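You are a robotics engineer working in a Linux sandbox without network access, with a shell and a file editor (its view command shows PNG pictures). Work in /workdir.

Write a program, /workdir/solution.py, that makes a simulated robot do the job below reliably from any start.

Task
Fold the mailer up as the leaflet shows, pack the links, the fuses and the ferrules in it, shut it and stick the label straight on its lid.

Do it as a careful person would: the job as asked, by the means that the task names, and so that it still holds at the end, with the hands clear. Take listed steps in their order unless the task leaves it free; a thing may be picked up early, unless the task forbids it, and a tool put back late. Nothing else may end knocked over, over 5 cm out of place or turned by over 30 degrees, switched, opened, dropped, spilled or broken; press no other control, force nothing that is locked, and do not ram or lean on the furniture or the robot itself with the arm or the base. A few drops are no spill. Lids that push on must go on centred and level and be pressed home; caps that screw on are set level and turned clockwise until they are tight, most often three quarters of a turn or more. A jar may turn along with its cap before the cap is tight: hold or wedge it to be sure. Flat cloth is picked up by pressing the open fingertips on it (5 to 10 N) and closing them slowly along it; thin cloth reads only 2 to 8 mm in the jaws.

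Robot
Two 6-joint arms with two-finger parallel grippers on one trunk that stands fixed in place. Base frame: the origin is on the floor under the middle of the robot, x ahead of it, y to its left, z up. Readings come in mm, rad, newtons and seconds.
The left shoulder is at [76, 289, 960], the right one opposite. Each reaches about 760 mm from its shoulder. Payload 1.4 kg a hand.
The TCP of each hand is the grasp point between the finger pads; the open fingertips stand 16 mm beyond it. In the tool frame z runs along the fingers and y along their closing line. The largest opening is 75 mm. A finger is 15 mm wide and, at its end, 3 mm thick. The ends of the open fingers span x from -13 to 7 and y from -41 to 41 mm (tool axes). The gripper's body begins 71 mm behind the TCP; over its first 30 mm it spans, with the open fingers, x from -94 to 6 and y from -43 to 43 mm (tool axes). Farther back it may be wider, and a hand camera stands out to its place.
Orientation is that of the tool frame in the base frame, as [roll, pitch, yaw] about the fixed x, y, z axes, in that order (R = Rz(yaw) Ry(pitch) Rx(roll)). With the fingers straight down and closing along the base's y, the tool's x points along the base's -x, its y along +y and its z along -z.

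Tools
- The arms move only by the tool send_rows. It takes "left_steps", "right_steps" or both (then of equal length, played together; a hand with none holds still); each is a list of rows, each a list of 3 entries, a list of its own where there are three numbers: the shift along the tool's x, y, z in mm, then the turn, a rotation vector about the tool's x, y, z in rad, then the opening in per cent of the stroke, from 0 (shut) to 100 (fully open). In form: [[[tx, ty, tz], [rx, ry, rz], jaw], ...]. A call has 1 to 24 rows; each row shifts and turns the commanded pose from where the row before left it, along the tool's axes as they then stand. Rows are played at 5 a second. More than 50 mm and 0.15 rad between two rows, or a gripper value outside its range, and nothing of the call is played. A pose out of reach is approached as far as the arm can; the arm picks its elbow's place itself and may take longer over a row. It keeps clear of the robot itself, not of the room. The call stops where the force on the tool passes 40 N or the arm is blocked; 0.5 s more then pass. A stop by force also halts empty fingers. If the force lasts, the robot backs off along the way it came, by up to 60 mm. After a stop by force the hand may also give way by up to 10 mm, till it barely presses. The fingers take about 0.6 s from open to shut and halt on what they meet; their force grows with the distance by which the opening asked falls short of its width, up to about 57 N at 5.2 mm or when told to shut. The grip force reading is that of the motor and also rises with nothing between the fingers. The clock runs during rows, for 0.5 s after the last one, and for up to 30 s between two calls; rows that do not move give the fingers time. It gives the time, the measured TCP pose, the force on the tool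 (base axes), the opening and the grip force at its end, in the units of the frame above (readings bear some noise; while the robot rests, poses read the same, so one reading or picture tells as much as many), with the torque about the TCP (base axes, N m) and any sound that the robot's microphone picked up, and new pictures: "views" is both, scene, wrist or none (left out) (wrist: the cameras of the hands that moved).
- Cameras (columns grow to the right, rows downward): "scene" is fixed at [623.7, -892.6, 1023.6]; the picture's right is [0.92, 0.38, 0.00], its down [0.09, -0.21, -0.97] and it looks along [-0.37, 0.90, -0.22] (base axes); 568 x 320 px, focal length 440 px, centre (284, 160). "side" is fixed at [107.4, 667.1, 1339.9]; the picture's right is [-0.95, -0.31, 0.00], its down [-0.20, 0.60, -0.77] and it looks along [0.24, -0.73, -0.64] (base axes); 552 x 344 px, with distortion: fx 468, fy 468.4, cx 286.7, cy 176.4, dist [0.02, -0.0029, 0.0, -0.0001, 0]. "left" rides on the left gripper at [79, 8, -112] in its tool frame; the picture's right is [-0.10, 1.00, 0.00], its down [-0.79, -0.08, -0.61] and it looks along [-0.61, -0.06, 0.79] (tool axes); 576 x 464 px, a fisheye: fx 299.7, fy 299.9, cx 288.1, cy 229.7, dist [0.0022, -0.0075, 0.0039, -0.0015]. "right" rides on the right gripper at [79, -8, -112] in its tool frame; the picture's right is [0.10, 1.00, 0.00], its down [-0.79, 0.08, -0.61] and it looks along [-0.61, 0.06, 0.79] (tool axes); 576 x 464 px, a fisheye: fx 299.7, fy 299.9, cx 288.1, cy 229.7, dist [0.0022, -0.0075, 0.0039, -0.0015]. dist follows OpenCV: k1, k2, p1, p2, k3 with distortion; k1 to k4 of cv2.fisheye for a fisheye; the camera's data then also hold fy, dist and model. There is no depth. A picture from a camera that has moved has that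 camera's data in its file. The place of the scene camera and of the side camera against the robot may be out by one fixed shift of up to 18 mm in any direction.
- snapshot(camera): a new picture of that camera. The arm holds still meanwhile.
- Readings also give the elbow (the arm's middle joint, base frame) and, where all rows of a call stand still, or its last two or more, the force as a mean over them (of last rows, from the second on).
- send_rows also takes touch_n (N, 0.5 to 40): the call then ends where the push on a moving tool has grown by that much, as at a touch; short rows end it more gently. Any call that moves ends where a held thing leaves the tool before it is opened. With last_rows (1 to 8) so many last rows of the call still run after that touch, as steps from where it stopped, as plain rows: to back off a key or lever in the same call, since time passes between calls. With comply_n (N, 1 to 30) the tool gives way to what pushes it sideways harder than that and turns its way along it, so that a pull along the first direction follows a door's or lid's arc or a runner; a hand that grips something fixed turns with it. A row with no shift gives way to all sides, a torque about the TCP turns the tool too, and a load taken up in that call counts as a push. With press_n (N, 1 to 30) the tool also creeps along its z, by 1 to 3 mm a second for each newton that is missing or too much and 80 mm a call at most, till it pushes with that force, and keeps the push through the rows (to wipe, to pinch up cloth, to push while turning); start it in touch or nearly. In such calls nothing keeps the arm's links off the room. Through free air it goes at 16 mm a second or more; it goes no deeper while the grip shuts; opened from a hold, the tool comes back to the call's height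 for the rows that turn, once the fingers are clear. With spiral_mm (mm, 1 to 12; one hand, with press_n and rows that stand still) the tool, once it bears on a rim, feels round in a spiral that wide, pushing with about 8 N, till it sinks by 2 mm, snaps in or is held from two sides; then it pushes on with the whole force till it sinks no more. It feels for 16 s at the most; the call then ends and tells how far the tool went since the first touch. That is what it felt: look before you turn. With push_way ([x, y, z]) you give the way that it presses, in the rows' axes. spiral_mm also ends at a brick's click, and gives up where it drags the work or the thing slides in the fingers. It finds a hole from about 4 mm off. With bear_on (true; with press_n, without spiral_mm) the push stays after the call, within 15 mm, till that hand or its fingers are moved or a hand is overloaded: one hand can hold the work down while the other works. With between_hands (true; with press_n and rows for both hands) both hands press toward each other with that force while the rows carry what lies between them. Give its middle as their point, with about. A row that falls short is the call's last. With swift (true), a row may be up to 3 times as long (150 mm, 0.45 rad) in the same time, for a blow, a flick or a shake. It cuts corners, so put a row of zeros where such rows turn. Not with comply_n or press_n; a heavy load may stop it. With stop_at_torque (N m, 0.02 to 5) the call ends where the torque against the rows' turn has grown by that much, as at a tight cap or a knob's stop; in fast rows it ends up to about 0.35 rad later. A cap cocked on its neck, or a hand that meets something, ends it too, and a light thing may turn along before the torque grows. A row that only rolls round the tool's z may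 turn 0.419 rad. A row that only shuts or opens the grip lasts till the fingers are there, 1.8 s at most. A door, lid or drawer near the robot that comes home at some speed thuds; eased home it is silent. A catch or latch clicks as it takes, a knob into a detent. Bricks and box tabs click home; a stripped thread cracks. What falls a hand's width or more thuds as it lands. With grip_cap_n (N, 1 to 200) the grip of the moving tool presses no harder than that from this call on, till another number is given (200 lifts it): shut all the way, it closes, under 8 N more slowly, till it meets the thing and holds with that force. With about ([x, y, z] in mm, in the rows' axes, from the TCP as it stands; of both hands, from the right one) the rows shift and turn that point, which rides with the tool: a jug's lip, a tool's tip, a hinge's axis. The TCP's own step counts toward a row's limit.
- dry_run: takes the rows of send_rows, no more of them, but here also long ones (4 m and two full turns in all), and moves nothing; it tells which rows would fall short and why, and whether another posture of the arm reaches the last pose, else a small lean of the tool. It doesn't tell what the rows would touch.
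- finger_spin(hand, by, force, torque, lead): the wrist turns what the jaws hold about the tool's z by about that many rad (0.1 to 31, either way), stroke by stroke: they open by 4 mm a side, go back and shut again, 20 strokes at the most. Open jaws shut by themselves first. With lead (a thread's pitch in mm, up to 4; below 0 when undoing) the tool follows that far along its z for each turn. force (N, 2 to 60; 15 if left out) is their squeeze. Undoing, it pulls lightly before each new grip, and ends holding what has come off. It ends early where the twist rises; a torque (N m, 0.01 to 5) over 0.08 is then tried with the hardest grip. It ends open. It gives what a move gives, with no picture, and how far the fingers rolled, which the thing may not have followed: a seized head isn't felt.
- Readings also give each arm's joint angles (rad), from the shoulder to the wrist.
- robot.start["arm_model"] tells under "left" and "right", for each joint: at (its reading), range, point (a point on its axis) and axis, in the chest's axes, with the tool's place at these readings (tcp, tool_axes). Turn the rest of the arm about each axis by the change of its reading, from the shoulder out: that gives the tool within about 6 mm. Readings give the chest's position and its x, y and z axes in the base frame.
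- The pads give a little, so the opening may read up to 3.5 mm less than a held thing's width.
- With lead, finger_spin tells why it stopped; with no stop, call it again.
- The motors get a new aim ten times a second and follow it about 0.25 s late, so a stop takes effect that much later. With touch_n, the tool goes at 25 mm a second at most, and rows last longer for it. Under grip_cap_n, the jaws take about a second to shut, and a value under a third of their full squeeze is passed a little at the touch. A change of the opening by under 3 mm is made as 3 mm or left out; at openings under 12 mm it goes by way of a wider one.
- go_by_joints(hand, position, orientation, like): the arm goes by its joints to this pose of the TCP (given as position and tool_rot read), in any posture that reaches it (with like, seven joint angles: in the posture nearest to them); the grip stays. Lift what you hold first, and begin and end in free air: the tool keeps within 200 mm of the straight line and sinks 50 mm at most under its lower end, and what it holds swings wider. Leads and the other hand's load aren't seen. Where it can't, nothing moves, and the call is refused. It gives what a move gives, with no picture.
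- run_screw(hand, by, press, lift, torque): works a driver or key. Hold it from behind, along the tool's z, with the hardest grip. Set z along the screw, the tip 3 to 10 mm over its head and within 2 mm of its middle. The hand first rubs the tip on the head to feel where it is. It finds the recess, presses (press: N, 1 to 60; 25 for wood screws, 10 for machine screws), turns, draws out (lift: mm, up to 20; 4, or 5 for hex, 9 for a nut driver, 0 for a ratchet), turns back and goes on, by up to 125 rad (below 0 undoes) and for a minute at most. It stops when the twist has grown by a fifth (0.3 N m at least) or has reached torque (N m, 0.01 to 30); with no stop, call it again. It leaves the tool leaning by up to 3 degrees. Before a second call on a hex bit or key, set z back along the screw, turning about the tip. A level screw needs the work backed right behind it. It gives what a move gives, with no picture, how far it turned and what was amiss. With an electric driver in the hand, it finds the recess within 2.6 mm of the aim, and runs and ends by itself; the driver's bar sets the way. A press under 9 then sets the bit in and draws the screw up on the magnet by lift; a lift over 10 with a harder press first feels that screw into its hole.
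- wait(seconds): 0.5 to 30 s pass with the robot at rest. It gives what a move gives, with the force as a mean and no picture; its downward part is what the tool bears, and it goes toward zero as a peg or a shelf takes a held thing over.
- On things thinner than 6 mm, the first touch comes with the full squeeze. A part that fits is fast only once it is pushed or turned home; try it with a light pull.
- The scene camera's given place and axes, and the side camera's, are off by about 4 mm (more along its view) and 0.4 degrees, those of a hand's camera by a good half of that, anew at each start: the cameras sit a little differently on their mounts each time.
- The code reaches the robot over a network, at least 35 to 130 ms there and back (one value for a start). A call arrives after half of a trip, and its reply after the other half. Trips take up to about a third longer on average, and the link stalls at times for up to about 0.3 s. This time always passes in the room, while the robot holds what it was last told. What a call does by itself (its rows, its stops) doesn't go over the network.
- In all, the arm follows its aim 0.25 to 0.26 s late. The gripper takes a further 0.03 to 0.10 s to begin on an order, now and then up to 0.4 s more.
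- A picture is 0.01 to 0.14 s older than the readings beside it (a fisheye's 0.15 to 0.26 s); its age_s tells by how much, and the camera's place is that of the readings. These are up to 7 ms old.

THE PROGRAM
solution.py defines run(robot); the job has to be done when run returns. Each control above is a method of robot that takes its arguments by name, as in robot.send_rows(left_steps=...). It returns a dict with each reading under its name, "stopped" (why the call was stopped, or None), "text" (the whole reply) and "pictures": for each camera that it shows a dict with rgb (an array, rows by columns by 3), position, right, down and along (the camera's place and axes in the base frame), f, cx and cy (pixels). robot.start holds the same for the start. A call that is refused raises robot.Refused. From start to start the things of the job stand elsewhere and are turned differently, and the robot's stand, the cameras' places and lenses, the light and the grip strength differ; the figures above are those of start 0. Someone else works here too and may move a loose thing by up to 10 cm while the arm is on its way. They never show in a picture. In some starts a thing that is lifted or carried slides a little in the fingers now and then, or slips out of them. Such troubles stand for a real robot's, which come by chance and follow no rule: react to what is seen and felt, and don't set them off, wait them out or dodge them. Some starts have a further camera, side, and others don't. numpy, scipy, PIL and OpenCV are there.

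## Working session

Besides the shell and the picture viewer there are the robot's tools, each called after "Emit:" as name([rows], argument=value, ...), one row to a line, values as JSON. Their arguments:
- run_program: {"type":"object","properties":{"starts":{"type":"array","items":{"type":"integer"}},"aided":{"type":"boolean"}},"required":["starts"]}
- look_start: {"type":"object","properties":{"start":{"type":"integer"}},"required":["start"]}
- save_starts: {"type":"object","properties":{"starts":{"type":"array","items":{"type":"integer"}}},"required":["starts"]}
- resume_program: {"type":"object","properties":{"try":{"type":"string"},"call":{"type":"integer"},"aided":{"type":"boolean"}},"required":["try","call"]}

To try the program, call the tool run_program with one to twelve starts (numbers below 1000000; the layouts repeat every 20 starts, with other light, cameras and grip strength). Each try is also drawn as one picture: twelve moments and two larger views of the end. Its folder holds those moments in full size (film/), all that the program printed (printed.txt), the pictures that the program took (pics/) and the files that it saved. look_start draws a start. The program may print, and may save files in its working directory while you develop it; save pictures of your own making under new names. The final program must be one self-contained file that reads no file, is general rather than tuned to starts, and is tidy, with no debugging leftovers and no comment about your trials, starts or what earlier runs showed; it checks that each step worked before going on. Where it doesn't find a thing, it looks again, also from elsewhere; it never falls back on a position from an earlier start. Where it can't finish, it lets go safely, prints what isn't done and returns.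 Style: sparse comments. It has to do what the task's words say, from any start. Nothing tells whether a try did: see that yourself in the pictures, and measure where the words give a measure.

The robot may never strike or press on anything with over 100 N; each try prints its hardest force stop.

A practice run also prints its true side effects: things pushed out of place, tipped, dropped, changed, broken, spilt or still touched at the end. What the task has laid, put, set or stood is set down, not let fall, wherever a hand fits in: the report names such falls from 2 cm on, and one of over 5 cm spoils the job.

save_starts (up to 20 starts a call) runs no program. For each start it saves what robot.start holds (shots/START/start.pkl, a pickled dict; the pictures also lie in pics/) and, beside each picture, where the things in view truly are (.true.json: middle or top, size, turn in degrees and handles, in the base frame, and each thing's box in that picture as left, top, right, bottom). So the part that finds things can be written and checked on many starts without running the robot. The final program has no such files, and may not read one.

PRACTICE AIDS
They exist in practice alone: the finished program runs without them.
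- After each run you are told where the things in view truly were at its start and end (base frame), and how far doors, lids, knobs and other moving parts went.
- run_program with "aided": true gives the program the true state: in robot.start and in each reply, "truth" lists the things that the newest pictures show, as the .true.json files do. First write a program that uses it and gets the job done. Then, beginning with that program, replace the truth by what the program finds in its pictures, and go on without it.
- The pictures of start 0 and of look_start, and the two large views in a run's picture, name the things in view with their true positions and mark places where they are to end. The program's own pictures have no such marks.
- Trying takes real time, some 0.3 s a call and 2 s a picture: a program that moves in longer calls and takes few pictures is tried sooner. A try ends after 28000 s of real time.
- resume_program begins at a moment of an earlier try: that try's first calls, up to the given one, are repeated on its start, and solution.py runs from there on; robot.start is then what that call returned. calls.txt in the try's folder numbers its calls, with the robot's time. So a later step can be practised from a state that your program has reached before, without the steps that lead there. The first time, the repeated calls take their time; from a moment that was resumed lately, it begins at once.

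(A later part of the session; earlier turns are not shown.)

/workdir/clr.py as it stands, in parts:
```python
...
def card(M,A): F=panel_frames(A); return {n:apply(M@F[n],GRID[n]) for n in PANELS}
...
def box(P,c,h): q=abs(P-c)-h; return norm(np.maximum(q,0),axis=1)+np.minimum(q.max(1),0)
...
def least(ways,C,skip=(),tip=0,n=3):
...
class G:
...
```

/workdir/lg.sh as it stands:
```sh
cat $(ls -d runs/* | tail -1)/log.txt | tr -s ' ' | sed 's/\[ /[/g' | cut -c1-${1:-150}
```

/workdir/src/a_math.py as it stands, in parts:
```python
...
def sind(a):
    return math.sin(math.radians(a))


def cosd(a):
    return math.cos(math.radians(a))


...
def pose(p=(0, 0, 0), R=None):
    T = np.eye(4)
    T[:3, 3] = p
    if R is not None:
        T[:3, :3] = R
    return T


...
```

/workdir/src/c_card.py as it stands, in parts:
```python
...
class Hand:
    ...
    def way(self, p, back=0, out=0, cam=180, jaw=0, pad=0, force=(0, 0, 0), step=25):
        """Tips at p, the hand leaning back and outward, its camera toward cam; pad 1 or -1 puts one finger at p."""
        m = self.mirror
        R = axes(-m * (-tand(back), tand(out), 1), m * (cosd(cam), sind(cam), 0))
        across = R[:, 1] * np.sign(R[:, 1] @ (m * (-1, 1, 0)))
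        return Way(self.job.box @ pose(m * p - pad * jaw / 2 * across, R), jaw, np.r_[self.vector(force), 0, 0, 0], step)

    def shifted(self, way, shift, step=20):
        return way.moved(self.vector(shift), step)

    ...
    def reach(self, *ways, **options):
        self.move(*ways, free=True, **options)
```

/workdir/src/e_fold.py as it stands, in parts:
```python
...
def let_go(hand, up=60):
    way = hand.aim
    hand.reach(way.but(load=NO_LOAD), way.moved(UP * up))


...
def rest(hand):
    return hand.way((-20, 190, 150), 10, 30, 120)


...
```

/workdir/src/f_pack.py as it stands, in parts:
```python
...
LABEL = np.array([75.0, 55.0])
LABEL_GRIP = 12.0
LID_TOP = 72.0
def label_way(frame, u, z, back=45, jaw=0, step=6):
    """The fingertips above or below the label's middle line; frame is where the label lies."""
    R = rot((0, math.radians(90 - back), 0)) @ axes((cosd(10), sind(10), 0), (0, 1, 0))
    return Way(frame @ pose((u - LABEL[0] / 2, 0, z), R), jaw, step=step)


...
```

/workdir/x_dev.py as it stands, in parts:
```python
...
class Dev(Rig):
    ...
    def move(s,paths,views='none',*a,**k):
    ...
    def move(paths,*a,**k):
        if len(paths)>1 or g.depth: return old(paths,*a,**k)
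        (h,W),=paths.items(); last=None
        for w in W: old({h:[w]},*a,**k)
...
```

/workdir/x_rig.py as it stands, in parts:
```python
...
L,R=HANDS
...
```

```bash
cd /workdir && cat mont.py && cat clr.py
```

```text
import sys, cv2, numpy as np
# usage: mont.py out cols scale [crop x0,y0,x1,y1|-] [rot] files...
out, cols, sc, crop, rot = sys.argv[1], int(sys.argv[2]), float(sys.argv[3]), sys.argv[4], int(sys.argv[5])
ims=[]
for f in sys.argv[6:]:
    im=cv2.imread(f)
    if crop!='-':
        x0,y0,x1,y1=map(int,crop.split(',')); im=im[y0:y1,x0:x1]
    if rot: im=im[::-1,::-1]
    im=cv2.resize(im,None,fx=sc,fy=sc,interpolation=cv2.INTER_CUBIC if sc>1 else cv2.INTER_AREA)
    cv2.putText(im,f.split('/')[-1][:-4],(3,12),0,0.4,(0,255,255),1)
    ims.append(im)
h=max(i.shape[0] for i in ims); w=max(i.shape[1] for i in ims)
ims=[np.pad(i,((0,h-i.shape[0]),(0,w-i.shape[1]),(0,0))) for i in ims]
while len(ims)%cols: ims.append(np.zeros_like(ims[0]))
cv2.imwrite(out,np.vstack([np.hstack(ims[i:i+cols]) for i in range(0,len(ims),cols)]))
# design aid: clearances of ways against the card. from clr import *; g=rig(); ...
import glob,sys,pickle
exec(''.join(open(f).read() for f in sorted(glob.glob('/workdir/src/[a-f]_*.py'))))
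np.set_printoptions(precision=1,suppress=True,linewidth=170)
FP=np.array([(0,2,-3.5),(16,4.5,-13),(30,7,-22),(50,15,-38),(68,23,-62),(76,23.5,-94),(87,23.5,-94)])
def _grid(P,st=5):
    P=np.array(P,float); G=np.stack(np.meshgrid(np.arange(P[:,0].min(),P[:,0].max(),st),np.arange(P[:,1].min(),P[:,1].max(),st)),-1).reshape(-1,2)
    G=G[[cv2.pointPolygonTest(np.float32(P),tuple(map(float,p)),False)>0 for p in G]]
    Ed=np.vstack([np.linspace(a,b,int(norm(a-b)/2)+2) for a,b in zip(P,np.roll(P,1,0))]); G=np.vstack([G.reshape(-1,2),Ed]); return np.c_[G,np.zeros(len(G))]
GRID={n:_grid(p.outline) for n,p in PANELS.items()}
def ang(**A):
    o={}
    for k,v in A.items():
        for n in PANELS:
            if k.replace('_',' ') in n and not(k=='lid' and n!='lid'): o[n]=v
    return o
BOXED=dict(wall=90,ear=90)
def card(M,A): F=panel_frames(A); return {n:apply(M@F[n],GRID[n]) for n in PANELS}
def seg(P,a,b): t=np.clip((P-a)@(b-a)/((b-a)@(b-a)),0,1); return norm(P-a-t[:,None]*(b-a),axis=1)
def box(P,c,h): q=abs(P-c)-h; return norm(np.maximum(q,0),axis=1)+np.minimum(q.max(1),0)
def cyl(P,a,b,r):
    e=unit(b-a); t=(P-a)@e; q=np.c_[norm(P-a-t[:,None]*e,axis=1)-r,abs(t-norm(b-a)/2)-norm(b-a)/2]; return norm(np.maximum(q,0),axis=1)+np.minimum(q.max(1),0)
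def links(h,T):
    q,mg=inverse(h,T); A=pose((0,300*SIDE[h],0)); ways=np.array([[0,0,-SIDE[h]],[0,1,0],[0,1,0],[0,1,0]],float); out=[]
    for at,w,a in zip(JOINT_AT,ways,q-JOINT_ZERO): A=A@screw(at,w,a); out.append(A)
    return apply(out[2],[(140,0,1284),(325,0,1284)]),apply(out[3],[(399,0,1320),(399,0,1380)]),apply(out[3],[(325,0,1284),(399,0,1330)]),mg
def sdf(h,w,P,tip=0):
    T=w.T@TO_TCP; Q=apply(inv(T),P); d=16-Q[:,2]; y=abs(Q[:,1])-w.jaw/2; fo,mo,li,mg=links(h,T); A=np.array
    q=np.c_[np.maximum(tip-d,d-87),np.maximum(Q[:,0]-6,(np.interp(d,FP[:,0],FP[:,2])-Q[:,0])*.75),np.maximum(-y,(y-np.interp(d,FP[:,0],FP[:,1]))*.95)]
    return {'finger':norm(np.maximum(q,0),axis=1)+np.minimum(q.max(1),0),'palm':np.minimum(box(Q,(-44,0,-82),(50,42,11)),box(Q,(-82,0,-84),(12,62,10))),'neck':cyl(Q,A([-44,0,-90.]),A([-44,0,-190.]),29),
      'camera':np.minimum(box(Q,(84,8*SIDE[h],-118),(12,12,12)),seg(Q,A([-20,0,-118.]),A([79,8*SIDE[h],-118.]))-4),'motor':np.minimum(cyl(P,*mo,30),seg(P,*li)-28),'fore':seg(P,*fo)-30}
def skin(h,w):
    T=w.T@TO_TCP; fo,mo,li,mg=links(h,T); j=w.jaw/2
    P=[(x,s*(j+t),16-d) for d,t,x0 in FP for x in (x0,(x0+6)/2,6) for s in (1,-1)]+[(x,y,z) for x in (-94,-44,6) for y in (-42,0,42) for z in (-71,-93)]+[(-94,y,-84) for y in (-62,62)]+[(84+a,8*SIDE[h]+b,-118+c) for a in (-12,12) for b in (-12,12) for c in (-12,12)]
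    B=np.vstack([apply(T,[(-44,0,z) for z in range(-110,-171,-20)]),np.linspace(mo[0],mo[0]+(mo[1]-mo[0])*.7,3),np.linspace(*li,3)]); F=np.linspace(*fo,8)
    return np.vstack([apply(T,P),B,F]),np.r_[np.zeros(len(P)),np.full(len(B)+len(F),30)],mg
def sh(n): return n.replace('left ','L').replace('right ','R').replace(' wall','').replace('lid w','w').replace(' flap','')
def cmd(h,w):
    q=inverse(h,w.T@TO_TCP)[0]; _,P,A=chain(h,q); return forward(h,q+(np.cross(A,w.T[:3,3]-P)@w.load[:3]+A@w.load[3:])/STIFFNESS)
def least(ways,C,skip=(),tip=0,n=3):
    o=[]; names=[k for k in C if not any(s in k for s in skip)]; P=np.vstack([C[k] for k in names]); who=np.repeat(names,[len(C[k]) for k in names])
    for h,w in ways.items():
        for k,v in sdf(h,w,P,tip).items(): i=v.argmin(); o.append((v[i]-1.4,h[0].upper()+k+'/'+sh(who[i])))
        Q,rad,mg=skin(h,w); o+=[(mg*200,h[0]+'joint'),((box(Q,(72,0,825),(100,400,35))-rad)[:-8].min()-12,h[0]+'slab'),((Q[:,2]-rad)[18:].min()-720,h[0]+'table')]
    if len(ways)>1:
        from fitcap import armgap
        o.append((armgap({h:cmd(h,w) for h,w in ways.items()},{h:w.jaw for h,w in ways.items()})[0]-15,'arms'))
    o=[(round(a),b) for a,b in sorted(o)]; return o[0] if n==1 else ' '.join(f'{b}:{a}' for a,b in o[:n])
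class G:
    def __init__(s,x=372,y=0,yaw=0,**A):
        s.box=flat(x,y,721.4,math.radians(yaw)); s.angles={n:0 for n in PANELS}|ang(**A); s.heard='click'; s.skip=(); s.quiet=0
        s.arms={h:Arm(h,{h+'_position':(322,300*SIDE[h],938),h+'_tool_rot':(math.pi,0,math.pi),h+'_gripper_width':0,h+'_force':(0,0,0)}) for h in HANDS}; s.hands={h:Hand(s,h) for h in HANDS}
    def aim(s,h): return s.arms[h].aim
    def wait(s,t): pass
    def look(s,*a): pass
    def need(s,n,lo,hi=0): return max(s.angles[n],lo)
    def move(s,paths,*a,**k):
        C=card(s.box,s.angles)
        for h,W in paths.items():
            for w in W:
                s.arms[h].aim=w
                if not s.quiet: print('  ',least({k:a.aim for k,a in s.arms.items()},C,s.skip))
        if not s.quiet: print('-')
def draw(ways,C,out='v/a.png',views=((0,2),(1,2),(1,0)),at=(400,0,830),k=1.1,size=400):
    ims=[]
    for a,b in views:
        im=np.full((size,size,3),255,np.uint8); f=lambda P:np.int32(np.c_[size/2+(P[:,a]-at[a])*k*(1 if a==0 else -1),size/2-(P[:,b]-at[b])*k])
        for n,P in C.items():
            for p in f(P): cv2.circle(im,tuple(map(int,p)),0,(40,110,170))
        for h,w in ways:
            Q,rad,_=skin(h,w); c=(200,0,0) if h==LEFT else (0,0,200)
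            for i in (0,1): cv2.polylines(im,[cv2.convexHull(f(Q[i:18:2]))]+[cv2.convexHull(f(Q[12+i:42:2]))],True,c)
            cv2.polylines(im,[cv2.convexHull(f(Q[42:62])),cv2.convexHull(f(Q[62:70]))],True,c)
            for p in f(Q[70:]): cv2.circle(im,tuple(map(int,p)),int(30*k),c)
        ims.append(im)
    cv2.imwrite(out,np.hstack(ims))
```

```bash
cd /workdir && cat runs/099_start16/log.txt | tail -12; cat > /tmp/l1.py <<'E'
from clr import *
for x,y,yaw in ((375,-15,-6),(360,60,8),(400,-60,0),(350,0,0)):
    g=G(x,y,yaw,wall=90,ear=90,lid=90,tuck=90,wing=90); L,R=g.hands.values(); C=card(g.box,g.angles)
    goal=g.box@pose((2,0,LID_TOP))
    print(x,y,yaw)
    for back in (45,55,62):
        w=label_way(goal,12,3,back)
        for u,b,o,cam in ((25,0,35,90),(25,-10,35,90),(25,0,45,90),(25,10,45,180),(25,0,35,180)):
            r=R.way((u,5,73),b,o,cam)
            print(back,(u,b,o,cam),least({LEFT:w,RIGHT:r},C,tip=12))
E
./r /tmp/l1.py | head -50
```

```text
238 peel_label l e7,3,11 F-1,-1,4
239 peel_label l e7,3,11 F-2,0,4
240 peel_label l e7,3,11 F-2,-1,4
241 peel_label l e0,0,3 F0,-1,-3 label26,444,86,-85,10
242 peel_label l e1,1,1 F0,0,-3 label29,445,94,-85,30
243 peel_label l e1,1,-1 F0,0,-1 label26,445,109,-85,48
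244 peel_label l e2,0,-1 F0,-1,-1 label17,442,142,-86,48
245 snap
246 run r e-4,4,1 F-1,0,2
247 run l e-7,-2,-7 F-1,5,0 label-8,11,113,-90,50
248 snap
249 snap
375 -15 -6
45 (25, 0, 35, 90) arms:4 Rfinger/lid:7 Lfinger/lid:8
45 (25, -10, 35, 90) Rfinger/lid:7 Lfinger/lid:8 arms:17
45 (25, 0, 45, 90) arms:4 Rfinger/lid:5 Lfinger/lid:8
45 (25, 10, 45, 180) arms:-7 Rfinger/lid:6 Lfinger/lid:8
45 (25, 0, 35, 180) arms:7 Lfinger/lid:8 Rfinger/lid:9
55 (25, 0, 35, 90) lslab:5 Lfinger/lid:6 Rfinger/lid:7
55 (25, -10, 35, 90) lslab:5 Lfinger/lid:6 Rfinger/lid:7
55 (25, 0, 45, 90) lslab:5 Rfinger/lid:5 Lfinger/lid:6
55 (25, 10, 45, 180) arms:-8 lslab:5 Lfinger/lid:6
55 (25, 0, 35, 180) lslab:5 Lfinger/lid:6 Rfinger/lid:9
62 (25, 0, 35, 90) lslab:-16 Lfinger/lid:4 Rfinger/lid:7
62 (25, -10, 35, 90) lslab:-16 Lfinger/lid:4 Rfinger/lid:7
62 (25, 0, 45, 90) lslab:-16 Lfinger/lid:4 Rfinger/lid:5
62 (25, 10, 45, 180) lslab:-16 arms:-8 Lfinger/lid:4
62 (25, 0, 35, 180) lslab:-16 Lfinger/lid:4 Rfinger/lid:9
360 60 8
45 (25, 0, 35, 90) arms:4 Rfinger/lid:7 Lfinger/lid:8
45 (25, -10, 35, 90) Rfinger/lid:7 Lfinger/lid:8 arms:17
45 (25, 0, 45, 90) arms:4 Rfinger/lid:5 Lfinger/lid:8
45 (25, 10, 45, 180) arms:-7 Rfinger/lid:6 Lfinger/lid:8
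45 (25, 0, 35, 180) Lfinger/lid:8 Rfinger/lid:9 arms:9
55 (25, 0, 35, 90) Lfinger/lid:6 Rfinger/lid:7 lslab:8
55 (25, -10, 35, 90) Lfinger/lid:6 Rfinger/lid:7 lslab:8
55 (25, 0, 45, 90) Rfinger/lid:5 Lfinger/lid:6 lslab:8
55 (25, 10, 45, 180) arms:-8 Lfinger/lid:6 Rfinger/lid:6
55 (25, 0, 35, 180) Lfinger/lid:6 lslab:8 Rfinger/lid:9
62 (25, 0, 35, 90) lslab:-13 Lfinger/lid:4 Rfinger/lid:7
62 (25, -10, 35, 90) lslab:-13 Lfinger/lid:4 Rfinger/lid:7
62 (25, 0, 45, 90) lslab:-13 Lfinger/lid:4 Rfinger/lid:5
62 (25, 10, 45, 180) lslab:-13 arms:-8 Lfinger/lid:4
62 (25, 0, 35, 180) lslab:-13 Lfinger/lid:4 Rfinger/lid:9
400 -60 0
45 (25, 0, 35, 90) arms:4 Rfinger/lid:7 Lfinger/lid:8
45 (25, -10, 35, 90) Rfinger/lid:7 Lfinger/lid:8 arms:17
45 (25, 0, 45, 90) arms:4 Rfinger/lid:5 Lfinger/lid:8
45 (25, 10, 45, 180) arms:-7 Rfinger/lid:6 Lfinger/lid:8
45 (25, 0, 35, 180) Lfinger/lid:8 Rfinger/lid:9 arms:9
55 (25, 0, 35, 90) Lfinger/lid:6 Rfinger/lid:7 arms:14
55 (25, -10, 35, 90) Lfinger/lid:6 Rfinger/lid:7 arms:21
55 (25, 0, 45, 90) Rfinger/lid:5 Lfinger/lid:6 arms:12
55 (25, 10, 45, 180) arms:-8 Lfinger/lid:6 Rfinger/lid:6
55 (25, 0, 35, 180) Lfinger/lid:6 Rfinger/lid:9 arms:10
62 (25, 0, 35, 90) Lfinger/lid:4 Rfinger/lid:7 lslab:11
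62 (25, -10, 35, 90) Lfinger/lid:4 Rfinger/lid:7 lslab:11
62 (25, 0, 45, 90) Lfinger/lid:4 Rfinger/lid:5 lslab:11
62 (25, 10, 45, 180) arms:-8 Lfinger/lid:4 Rfinger/lid:6
62 (25, 0, 35, 180) Lfinger/lid:4 Rfinger/lid:9 lslab:11
350 0 0
45 (25, 0, 35, 90) arms:4 Rfinger/lid:7 Lfinger/lid:8
```

```bash
cd /workdir && cat >> src/f_pack.py <<'E'


def lay_label(hand):
    """The label's far end is set on the lid and held there while the fingers slide out from under the near end."""
    job, helper = hand.job, hand.other
    goal = job.box @ pose((2, 0, LID_TOP))
    free = LABEL[0] - LABEL_GRIP

    def slanted(a, lift=0, **changes):
        return label_way(goal, LABEL[0] - free * cosd(a), free * sind(a) + lift, **changes)

    def on_label(u, z=0, press=0, **changes):
        return helper.way((u, 5, LID_TOP + z), -14, 35, 90, force=(0, 0, -press), **changes)
    hand.reach(slanted(47, 14, step=12), views='wrist')
    hand.move(slanted(45, -1, step=4), slanted(30), slanted(15, back=50), slanted(7, back=52), views='wrist')
    helper.reach(helper.shifted(on_label(27), (0, 60, 60)), on_label(27, 14))
    helper.move(on_label(27, step=4), on_label(27, press=6), views='wrist')
    hand.move(slanted(7, back=52, jaw=12), label_way(goal, -12, 7, 52, 12, 4), views='wrist')
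    hand.reach(label_way(goal, -20, 50, 45, 12, 12), rest(hand), views='wrist')
    helper.move(on_label(-28, press=6, step=6), views='wrist')
    let_go(helper)
E
python3 b.py 16 "stepwise(g); lay_label(L); g.snap('left'); g.snap('right'); g.snap('scene')" 099 249
```

```text
(no output)
```

Emit:
resume_program(try="099_start16", call=249, aided=true)

```text
start 16: the program ran to its end; ended at 730 s after 19 calls; force stops 0; side effects: none; picture: runs/100_start16/film.png
truly, at the start (base frame, mm): mailer middle [324.0, 10.0, 721.0], turned -87.0 degrees; links middle [565.0, -179.0, 737.0], turned -4.0 degrees; mailer inside top [328.0, 10.0, 723.0], turned -87.0 degrees; fuses middle [560.0, -257.0, 737.0], turned -4.0 degrees; ferrules middle [554.0, -334.0, 737.0], turned -4.0 degrees; label middle [441.0, 424.0, 795.0], turned -91.0 degrees; mailer left outer wall middle [318.0, 129.0, 721.0], turned to -0.0 degrees (shut 90.0, open 0.0); mailer left wall top middle [316.0, 168.0, 721.0], turned to -0.0 degrees (shut 90.0, open 0.0); mailer left back ear middle [404.0, 117.0, 721.0], turned to 0.0 degrees (shut 90.0, open 0.0); mailer left front ear middle [233.0, 109.0, 721.0], turned to -0.0 degrees (shut 90.0, open 0.0); mailer left inner wall middle [314.0, 206.0, 721.0], turned to -0.0 degrees (shut 90.0, open 0.0); mailer back wall middle [411.0, 15.0, 721.0], turned to -0.0 degrees (shut 90.0, open 0.0); mailer front wall middle [237.0, 6.0, 721.0], turned to 0.0 degrees (shut 90.0, open 0.0); mailer left lid wing middle [491.0, 117.0, 721.0], turned to 0.0 degrees (shut 90.0, open 0.0); mailer lid middle [496.0, 19.0, 721.0], turned to -0.0 degrees (shut 90.0, open 0.0); mailer right outer wall middle [330.0, -109.0, 721.0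], turned to -0.0 degrees (shut 90.0, open 0.0)
truly, at the end (base frame, mm): label middle [353.0, 9.0, 792.0], turned -96.0 degrees; mailer lid middle [346.0, -7.0, 790.0], turned to 91.5 degrees (shut 90.0, open 0.0); mailer right wall top middle [337.0, -87.0, 793.0], turned to 86.4 degrees (shut 90.0, open 0.0); mailer right lid wing middle [340.0, -77.0, 764.0], turned to 94.0 degrees (shut 90.0, open 0.0); mailer back wall middle [396.0, -12.0, 757.0], turned to 91.1 degrees (shut 90.0, open 0.0); mailer right inner wall middle [337.0, -83.0, 758.0], turned to 93.0 degrees (shut 90.0, open 0.0); mailer front wall middle [294.0, -1.0, 757.0], turned to 89.3 degrees (shut 90.0, open 0.0); mailer left wall top middle [354.0, 73.0, 793.0], turned to 83.4 degrees (shut 90.0, open 0.0); mailer right outer wall middle [337.0, -90.0, 757.0], turned to 89.6 degrees (shut 90.0, open 0.0); mailer left inner wall middle [353.0, 69.0, 759.0], turned to 96.0 degrees (shut 90.0, open 0.0); mailer left outer wall middle [354.0, 76.0, 757.0], turned to 89.6 degrees (shut 90.0, open 0.0); label feeder middle [486.0, 423.0, 757.0], turned -91.0 degrees; spares board middle [552.0, -251.0, 724.0], turned -94.0 degrees; mailer leaflet middle [756.0, 144.0, 853.0], turned -79.0 degrees
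truly, parts that move: mailer left outer wall turns from 90 (shut) to 0 (open) degrees: -0 at the start, -0 to 89.6 on the way, 89.6 at the end; mailer left wall top turns from 90 (shut) to 0 (open) degrees: -0 at the start, -0 to 83.4 on the way, 83.4 at the end; mailer left back ear turns from 90 (shut) to 0 (open) degrees: 0 at the start, 0 to 0 on the way, 0 at the end; mailer left front ear turns from 90 (shut) to 0 (open) degrees: -0 at the start, -0 to 89.5 on the way, 89.5 at the end; mailer left inner wall turns from 90 (shut) to 0 (open) degrees: -0 at the start, -0 to 96 on the way, 96 at the end; mailer back wall turns from 90 (shut) to 0 (open) degrees: -0 at the start, -0 to 91.1 on the way, 91.1 at the end; mailer front wall turns from 90 (shut) to 0 (open) degrees: 0 at the start, 0 to 89.3 on the way, 89.3 at the end; mailer left lid wing turns from 90 (shut) to 0 (open) degrees: 0 at the start, 0 to 92.5 on the way, 92.5 at the end
```

```bash
cd /workdir && ./lg.sh; ls runs/100_start16/pics | grep png | tail -30 | tr '\n' ' '
```

```text
250 lay_label l e-1,0,-3 F-3,4,0
251 lay_label l e-2,-1,-3 F1,0,0 label19,13,96,-90,38
252 lay_label l e0,1,-1 F0,0,1 label13,15,91,-90,27
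253 lay_label l e-2,2,0 F0,2,2 label7,17,84,-90,10
254 lay_label l e-2,2,0 F0,0,1 box-2,1,0,0 label6,17,78,-90,6
255 lay_label r e1,-5,-3 F-4,-1,-1 box-2,1,0,0
256 lay_label r e0,-1,-1 F-4,-2,1 box-2,1,0,0 label6,17,78,-90,3
257 lay_label r e-1,-1,4 F-5,-3,4 box-2,1,0,0
258 lay_label r e0,1,3 F-2,-1,9 box-2,1,0,0
259 lay_label l e-2,2,-1 F0,2,0 box-2,1,0,0 label4,17,75,-90,3
260 lay_label l e-3,1,0 F1,-1,-2 box-2,1,0,0 label3,16,71,-90,3
261 lay_label l e0,1,2 F0,-5,-1 box-2,1,0,0
262 lay_label l e5,7,-8 F-4,0,0 box-2,1,0,0
263 lay_label r e23,-4,3 F5,0,4 box-2,1,0,0 label-23,22,71,-90,3
264 let_go r e3,-1,4 F0,-2,1 box-2,1,0,0
265 let_go r e0,1,-8 F-2,-2,-2 box-2,1,0,0
266 snap box-2,1,0,0
267 snap box-2,1,0,0
268 snap box-2,1,0,0
313_scene.png 314_left.png 315_left.png 316_left.png 317_left.png 318_left.png 321_right.png 322_right.png 323_left.png 324_left.png 325_left.png 326_left.png 327_right.png 330_left.png 331_right.png 332_scene.png 
```

```bash
cd /workdir && P=runs/100_start16/pics; python3 mont.py v/a.png 4 0.62 - 0 $P/318_left.png $P/322_right.png $P/324_left.png $P/326_left.png $P/327_right.png $P/330_left.png $P/331_right.png $P/332_scene.png
```

```text
(no output)
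```

View /workdir/v/a.png

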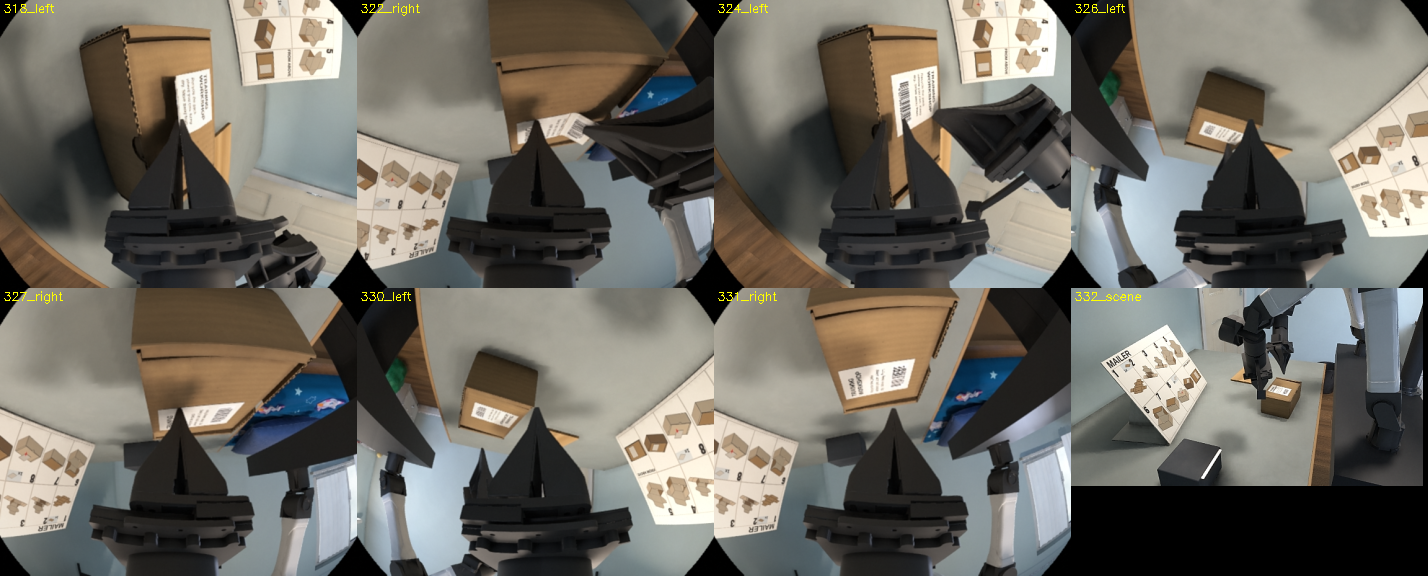

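```bash
cd /workdir; cat geo.py flatfit.py calib2.py calib3.py x_calib.py | cut -c1-260
```

```text
import numpy as np, cv2, json, pickle
from scipy.spatial.transform import Rotation as Rot
def loadpic(f):
    c=json.load(open(f[:-4]+'.json')); c['rgb']=cv2.imread(f)[:,:,::-1].copy(); return c
def camT(c):
    T=np.eye(4); U,_,Vt=np.linalg.svd(np.c_[c['right'],c['down'],c['along']]); T[:3,:3]=U@Vt; T[:3,3]=c['position']; return T
def proj(c,P):
    x,y,z=P[...,0],P[...,1],P[...,2]
    if c.get('model')=='fisheye':
        r=np.hypot(x,y)+1e-9; t=np.arctan2(r,z); k=c['dist']; t2=t*t
        s=t*(1+t2*(k[0]+t2*(k[1]+t2*(k[2]+t2*k[3]))))/r
        a,b=x*s,y*s
    else:
        z=np.maximum(z,1e-3); a,b=x/z,y/z
        if 'dist' in c:
            k=c['dist']; r2=np.minimum(a*a+b*b,2); s=1+r2*(k[0]+r2*(k[1]+r2*k[4]))
            a,b=a*s+2*k[2]*a*b+k[3]*(r2+2*a*a), b*s+k[2]*(r2+2*b*b)+2*k[3]*a*b
    return np.stack([c['cx']+c['f']*a,c['cy']+c.get('fy',c['f'])*b],-1)
def ap(T,P): return P@T[:3,:3].T+T[:3,3]
def Tz(x,y,z,yaw):
    T=np.eye(4); T[:3,:3]=Rot.from_euler('z',yaw).as_matrix(); T[:3,3]=x,y,z; return T
def rect(c,Tcm,s=2,u=(-160,300),v=(-260,260),z=0):
    U,V=np.meshgrid(np.arange(u[1],u[0],-1/s),np.arange(v[1],v[0],-1/s),indexing='ij')
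    px=proj(c,ap(Tcm,np.stack([U,V,U*0+z],-1))).astype(np.float32)
    return cv2.remap(c['rgb'],px[...,0],px[...,1],cv2.INTER_CUBIC)
from geo import *
from scipy.ndimage import map_coordinates
HALF=[(-122.4,11),(-122.4,80),None,(-120.5,81),(-119,103),(-104,127),(-57,127),None,(-52.8,130),(-52.8,154),None,(-48.5,155),(-45.5,230),(-8,230),None,(8,230),(45.5,230),(48.5,155),None,(52.8,154),(52.8,130),None,(57,127),(104,127),(119,103),None,(131,95),(142
def outline(step=4):
    P=[];N=[]
    for a,b in zip(HALF,HALF[1:]):
        if a is None or b is None: continue
        a=np.array(a,float);b=np.array(b,float);L=np.linalg.norm(b-a);n=int(L//step)
        for i in range(n):
            p=a+(b-a)*(i+.5)/n; d=(b-a)/L; nn=np.array([-d[1],d[0]])
            for s in (1,-1): P.append([p[0],s*p[1],0]);N.append([nn[0],s*nn[1],0])
    return np.array(P),np.array(N)
def chroma(rgb):
    f=cv2.GaussianBlur(rgb.astype(np.float32),(0,0),0.7)
    return (f[...,0]-f[...,2])/(f.sum(2)+30), f.mean(2)
def dT(x):
    T=np.eye(4);T[:3,:3]=Rot.from_rotvec(x[3:]).as_matrix();T[:3,3]=x[:3];return T
def fit(c,T,th=2.8):
    P0,N=outline(); ch,lum=chroma(c['rgb'])
    for R in (30,25,20,14,10,6,4,3,3,2,2):
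        cam=np.linalg.inv(T)[:3,3]; P=P0.copy(); P[((cam-P)*N).sum(1)>0,2]=-th
        X=ap(T,P); p=proj(c,X); t=proj(c,ap(T,P+np.cross(N,[0,0,1])*.5))-p; n=np.c_[-t[:,1],t[:,0]]; n/=np.linalg.norm(n,axis=1)[:,None]
        n*=np.sign(((proj(c,ap(T,P+N*.5))-p)*n).sum(1))[:,None]
        s=np.arange(-R-2,R+2.1,.5); q=p[:,None]+s[None,:,None]*n[:,None]
        a=map_coordinates(ch,[q[...,1],q[...,0]],order=1); l=map_coordinates(lum,[q[...,1],q[...,0]],order=1)
        g=(a[:,:-4]-a[:,4:])*(np.minimum(l[:,:-4],l[:,4:])>70); k=g[:,1:-1].argmax(1)+1; i=np.arange(len(k))
        d=s[k+2]+.5*np.clip(.5*(g[i,k-1]-g[i,k+1])/(g[i,k-1]-2*g[i,k]+g[i,k+1]-1e-9),-1,1)
        ok=(g[i,k]>.05)&(p>3).all(1)&(p[:,0]<c['rgb'].shape[1]-3)&(p[:,1]<c['rgb'].shape[0]-3)
        J=np.stack([((proj(c,ap(dT(e),X))-p)*n).sum(1)/e.sum() for e in np.diag([.01]*3+[1e-4]*3)],1)
        x=np.zeros(6)
        for _ in range(6):
            w=ok/(1+((d-J@x)/(R/4))**2)
            x=np.linalg.solve(J.T@(J*w[:,None])+np.diag([R*.02]*3+[R*30]*3),J.T@(w*d))
        T=dT(x)@T
    return T,ok.sum(),np.median(abs(d[ok]))
def truthT(s):
    th={}
    for c in ['scene','left','right','side']:
        for x in json.load(open(f'shots/{s}/pics/000_{c}.true.json'))['things']: th[x['name']]=x
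    m=th['mailer']; return Tz(*m['centre'][:2],722.8,np.radians(m['yaw']+90))
if __name__=='__main__':
    L=[(s,f'shots/{s}/pics/000_left.png') for s in range(20) if s!=7]+[(0,f'runs/002_start0/pics/{k:03d}_left.png') for k in (7,9,10,11)]
    acc=0;W=0
    for s,f in L:
        c=loadpic(f); Tm=truthT(s); T,n,e=fit(c,np.linalg.inv(camT(c))@Tm)
        Tc=Tm@np.linalg.inv(T); E=Tc@np.linalg.inv(camT(c))
        tip=np.array([0,0,137.]); 
        print(s,n,round(e,2),(Tc[:3,3]-c['position']).round(1),np.degrees(Rot.from_matrix(E[:3,:3]).as_rotvec()).round(1),'tcp',(ap(Tc,tip)-ap(camT(c),tip)).round(1))
        if e<.6:
            im=rect(c,T,3,(-135,295),(-240,240)).astype(float); w=(im.mean(2,keepdims=True)>85)*(5 if 'runs' in f else 1)
            acc=acc+im*w+(im*w)[:,::-1];W=W+w+w[:,::-1]
    im=(acc/np.maximum(W,1)).astype(np.uint8)[:,:780].copy()
    for u in range(-120,295,20): cv2.putText(im,str(u),(0,(295-u)*3+4),0,.35,(255,0,0)); 
    for v in range(0,240,20): cv2.putText(im,str(v),((240-v)*3-8,10),0,.35,(255,0,0))
    for u in range(-130,295,10):
        for v in range(0,240,10): im[(295-u)*3,(240-v)*3]=(0,0,255)
    for p in HALF:
        if p: cv2.circle(im,(int((240-p[1])*3),int((295-p[0])*3)),1,(255,0,0),-1)
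    cv2.imwrite('v/a.png',im[:,:,::-1])
import pickle
from scipy.optimize import least_squares
exec(open('src/a_math.py').read())
np.set_printoptions(precision=2,suppress=True,linewidth=170)
out=pickle.load(open('calib1.pkl','rb'))
def grav(h,q):
    T,P,A=chain(h,q)
    ms=[(1,(P[1]+P[2])/2,1.3),(2,(P[2]+P[3])/2,1.0),(3,P[4],.45),(4,P[5],.4),(5,apply(T,(-40,0,-90)),.8)]
    return np.array([sum(np.cross((c-P[j])/1000,(0,0,-9.8*m))@A[j] for k,c,m in ms if k>=j) for j in range(6)])
for s,(M,D) in out.items():
  for h in HANDS:
    d=[x for x in D if x['h']==h and x['n']>120 and x['e']<.4]
    for x in d: x['qq']=inverse(h,x['T'])[0]; x['g']=grav(h,x['qq']); x['X']=inv(x['T'])@x['C']
    print(s,h,len(d),'mount spread',np.std([x['X'][:3,3] for x in d],0))
    for mode in ('off','off+grav','off+grav+bl','off+grav+bl+scale'):
        def res(p,full=False):
            r=[]
            for x in d:
                q=x['qq']+p[:6]*.01
                if 'grav' in mode: q=q+p[6:12]*x['g']*.001
                if 'bl' in mode: q=q+p[12:18]*np.sign(x['qc']-x['q0'])*.001
                if 'scale' in mode: q=q+p[18:24]*(x['qq']-[0,.5,1.6,.8,1.57,0])*.001
                C=forward(h,q)@x['X']@twist(p[24:30]*[1,1,1,.01,.01,.01])
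                Mm=M@flat(p[30],p[31],0,p[32]*.01)
                g=gap(C@pose((0,0,140)),Mm@inv(x['Tcm'])@pose((0,0,140))); r.append(np.r_[g[:3],g[3:]*200])
            if full: return np.array(r)
            return np.r_[np.ravel(r),p[:6]/4,p[6:24]/20,p[24:27]/2,p[27:30]/.4,p[30:]/.4]
        p=least_squares(res,np.zeros(33),loss='soft_l1').x
        print('  ',mode,np.sqrt((res(p,1)**2).mean(0)))
    print('     off',p[:6],'grav',p[6:12],'bl',p[12:18],'\n     sc',p[18:24],'mount',p[24:30])
import pickle
from scipy.optimize import least_squares
exec(open('src/a_math.py').read())
np.set_printoptions(precision=2,suppress=True,linewidth=170)
out=pickle.load(open('calib1.pkl','rb'))
def grav(h,q):
    T,P,A=chain(h,q)
    ms=[(1,(P[1]+P[2])/2,1.3),(2,(P[2]+P[3])/2,1.0),(3,P[4],.45),(4,P[5],.4),(5,apply(T,(-40,0,-90)),.8)]
    return np.array([sum(np.cross((c-P[j])/1000,(0,0,-9.8*m))@A[j] for k,c,m in ms if k>=j) for j in range(6)])
for s in (5,16,3):
  M,log=pickle.load(open(f'runs/003_start{s}/log.pkl','rb'))
  for h in HANDS:
    L=[l for l in log if l['h']==h]
    e=np.array([inverse(h,l['T'])[0]-l['qc'] for l in L])*1000; d=np.array([l['qc']-l['q0'] for l in L]); g=np.array([grav(h,l['qc']) for l in L])
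    txt=''
    for j in range(6):
        ok=abs(d[:,j])>.06; A=np.c_[np.ones(ok.sum()),-np.sign(d[ok,j]),g[ok,j],-np.sign(d[ok,j])*abs(g[ok,j])]
        A=A[:,[0,1,2,3] if j in(1,2) else [0,1]]
        x=np.linalg.lstsq(A,e[ok,j],rcond=None)[0]; txt+=f' {x.round(1)}~{(A@x-e[ok,j]).std():.1f}'
    print(s,h,txt)
print(g.mean(0),g.std(0))
cal={}
for s,(M,D) in out.items():
  for h in HANDS:
    d=[x for x in D if x['h']==h and x['n']>120 and x['e']<.4]
    for x in d: x['qq']=inverse(h,x['T'])[0]; x['X']=inv(x['T'])@x['C']
    def res(p):
        r=[]
        for x in d:
            q=x['qq']+p[:6]*.01+p[6:12]*np.sign(x['qc']-x['q0'])*.001
            C=forward(h,q)@x['X']@twist(p[12:18]*[1,1,1,.01,.01,.01])
            g=gap(C@pose((0,0,140)),M@inv(x['Tcm'])@pose((0,0,140))); r.append(np.r_[g[:3],g[3:]*200])
        return np.r_[np.ravel(r),p[:6]/4,p[6:12]/20,p[12:15]/2,p[15:18]/.4]
    p=least_squares(res,np.zeros(18),loss='soft_l1').x; cal[s,h]=(p[:6]*.01).round(4).tolist()
print(cal)

import pickle, time
def rd(r,h): return pose(r[h+'_position'],Rotation.from_euler('xyz',r[h+'_tool_rot']).as_matrix())
def run(robot):
    rng=np.random.default_rng(int(robot.start['left_position'][0]))
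    cmd={h:rd(robot.start,h) for h in HANDS}; log=[]
    m=[t for t in robot.start['truth'] if t['name']=='mailer'][0]; M=flat(*m['centre'],math.radians(m['yaw']+90))
    def path(h,T,step=35,a=.11):
        q0=inverse(h,cmd[h])[0]; q1=inverse(h,T)[0]
        d=gap(cmd[h],T); n=int(max(np.linalg.norm(d[:3])/step,np.linalg.norm(d[3:])/a,abs(q1-q0).max()/a))+1
        return [forward(h,q0+(q1-q0)*(i+1)/n) for i in range(n)]
    def play(h,P,**kw):
        rows=[];q0=inverse(h,cmd[h])[0]
        for T in P:
            D=inv(cmd[h])@T; rows.append([list(D[:3,3]),list(rotvec(D[:3,:3])),100]); cmd[h]=T
        for i in range(0,len(rows),24):
            t=time.time(); r=robot.send_rows(**{h+'_steps':rows[i:i+24]},**(kw if i+24>=len(rows) else {}))
        q=np.delete(r[h+'_joint angles'],2); qc=inverse(h,cmd[h])[0]
        log.append(dict(h=h,q0=q0,qc=qc,q=q,T=rd(r,h),pic=r['pictures'].get(h) if kw else None,F=r[h+'_force'],M=r[h+'_moment']))
        print(h,((qc-q0)*1000).round(),((q-qc)*1000).round(),r['stopped'],round(time.time()-t,1),r['clock'])
    park={h:pose((300,420*SIDE[h],980),axes((0,0,-1),(-1,0,0))) for h in HANDS}
    play('right',path('right',park['right']))
    for h in HANDS:
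        k=0
        while k<22:
            aim=apply(M,(rng.uniform(-20,200),rng.uniform(-100,100),0))
            yaw=rng.uniform(-2.2,2.2)
            R=rot((*rng.normal(0,.4,2),0))@rot(UP*yaw)@axes((0,0,-1),(-1,0,0))
            T=pose(aim-R@np.array([25,0,rng.uniform(100,190)]),R)
            if inverse(h,T)[1]<.08: continue
            P=path(h,T)
            pts=np.array([apply(X,[[0,0,16],[100,0,-112],[-94,43,-71],[-94,-43,-71],[-44,0,-200]]) for X in P]).reshape(-1,3)
            if pts[:,2].min()<800 or ((pts[:,0]<210)&(pts[:,2]<940)).any() or pts[:,0].max()>M[0,3]+270 or (pts[:,1]>230).any() and pts[:,2].min()<840: continue
            play(h,P,views='wrist'); k+=1
            if k%4==0:
                for j in range(3):
                    T=cmd[h].copy(); T[:3,3]+=rng.normal(0,3,3); play(h,[T])
        play(h,path(h,park[h]))
    pickle.dump((M,log),open('log.pkl','wb'))
```

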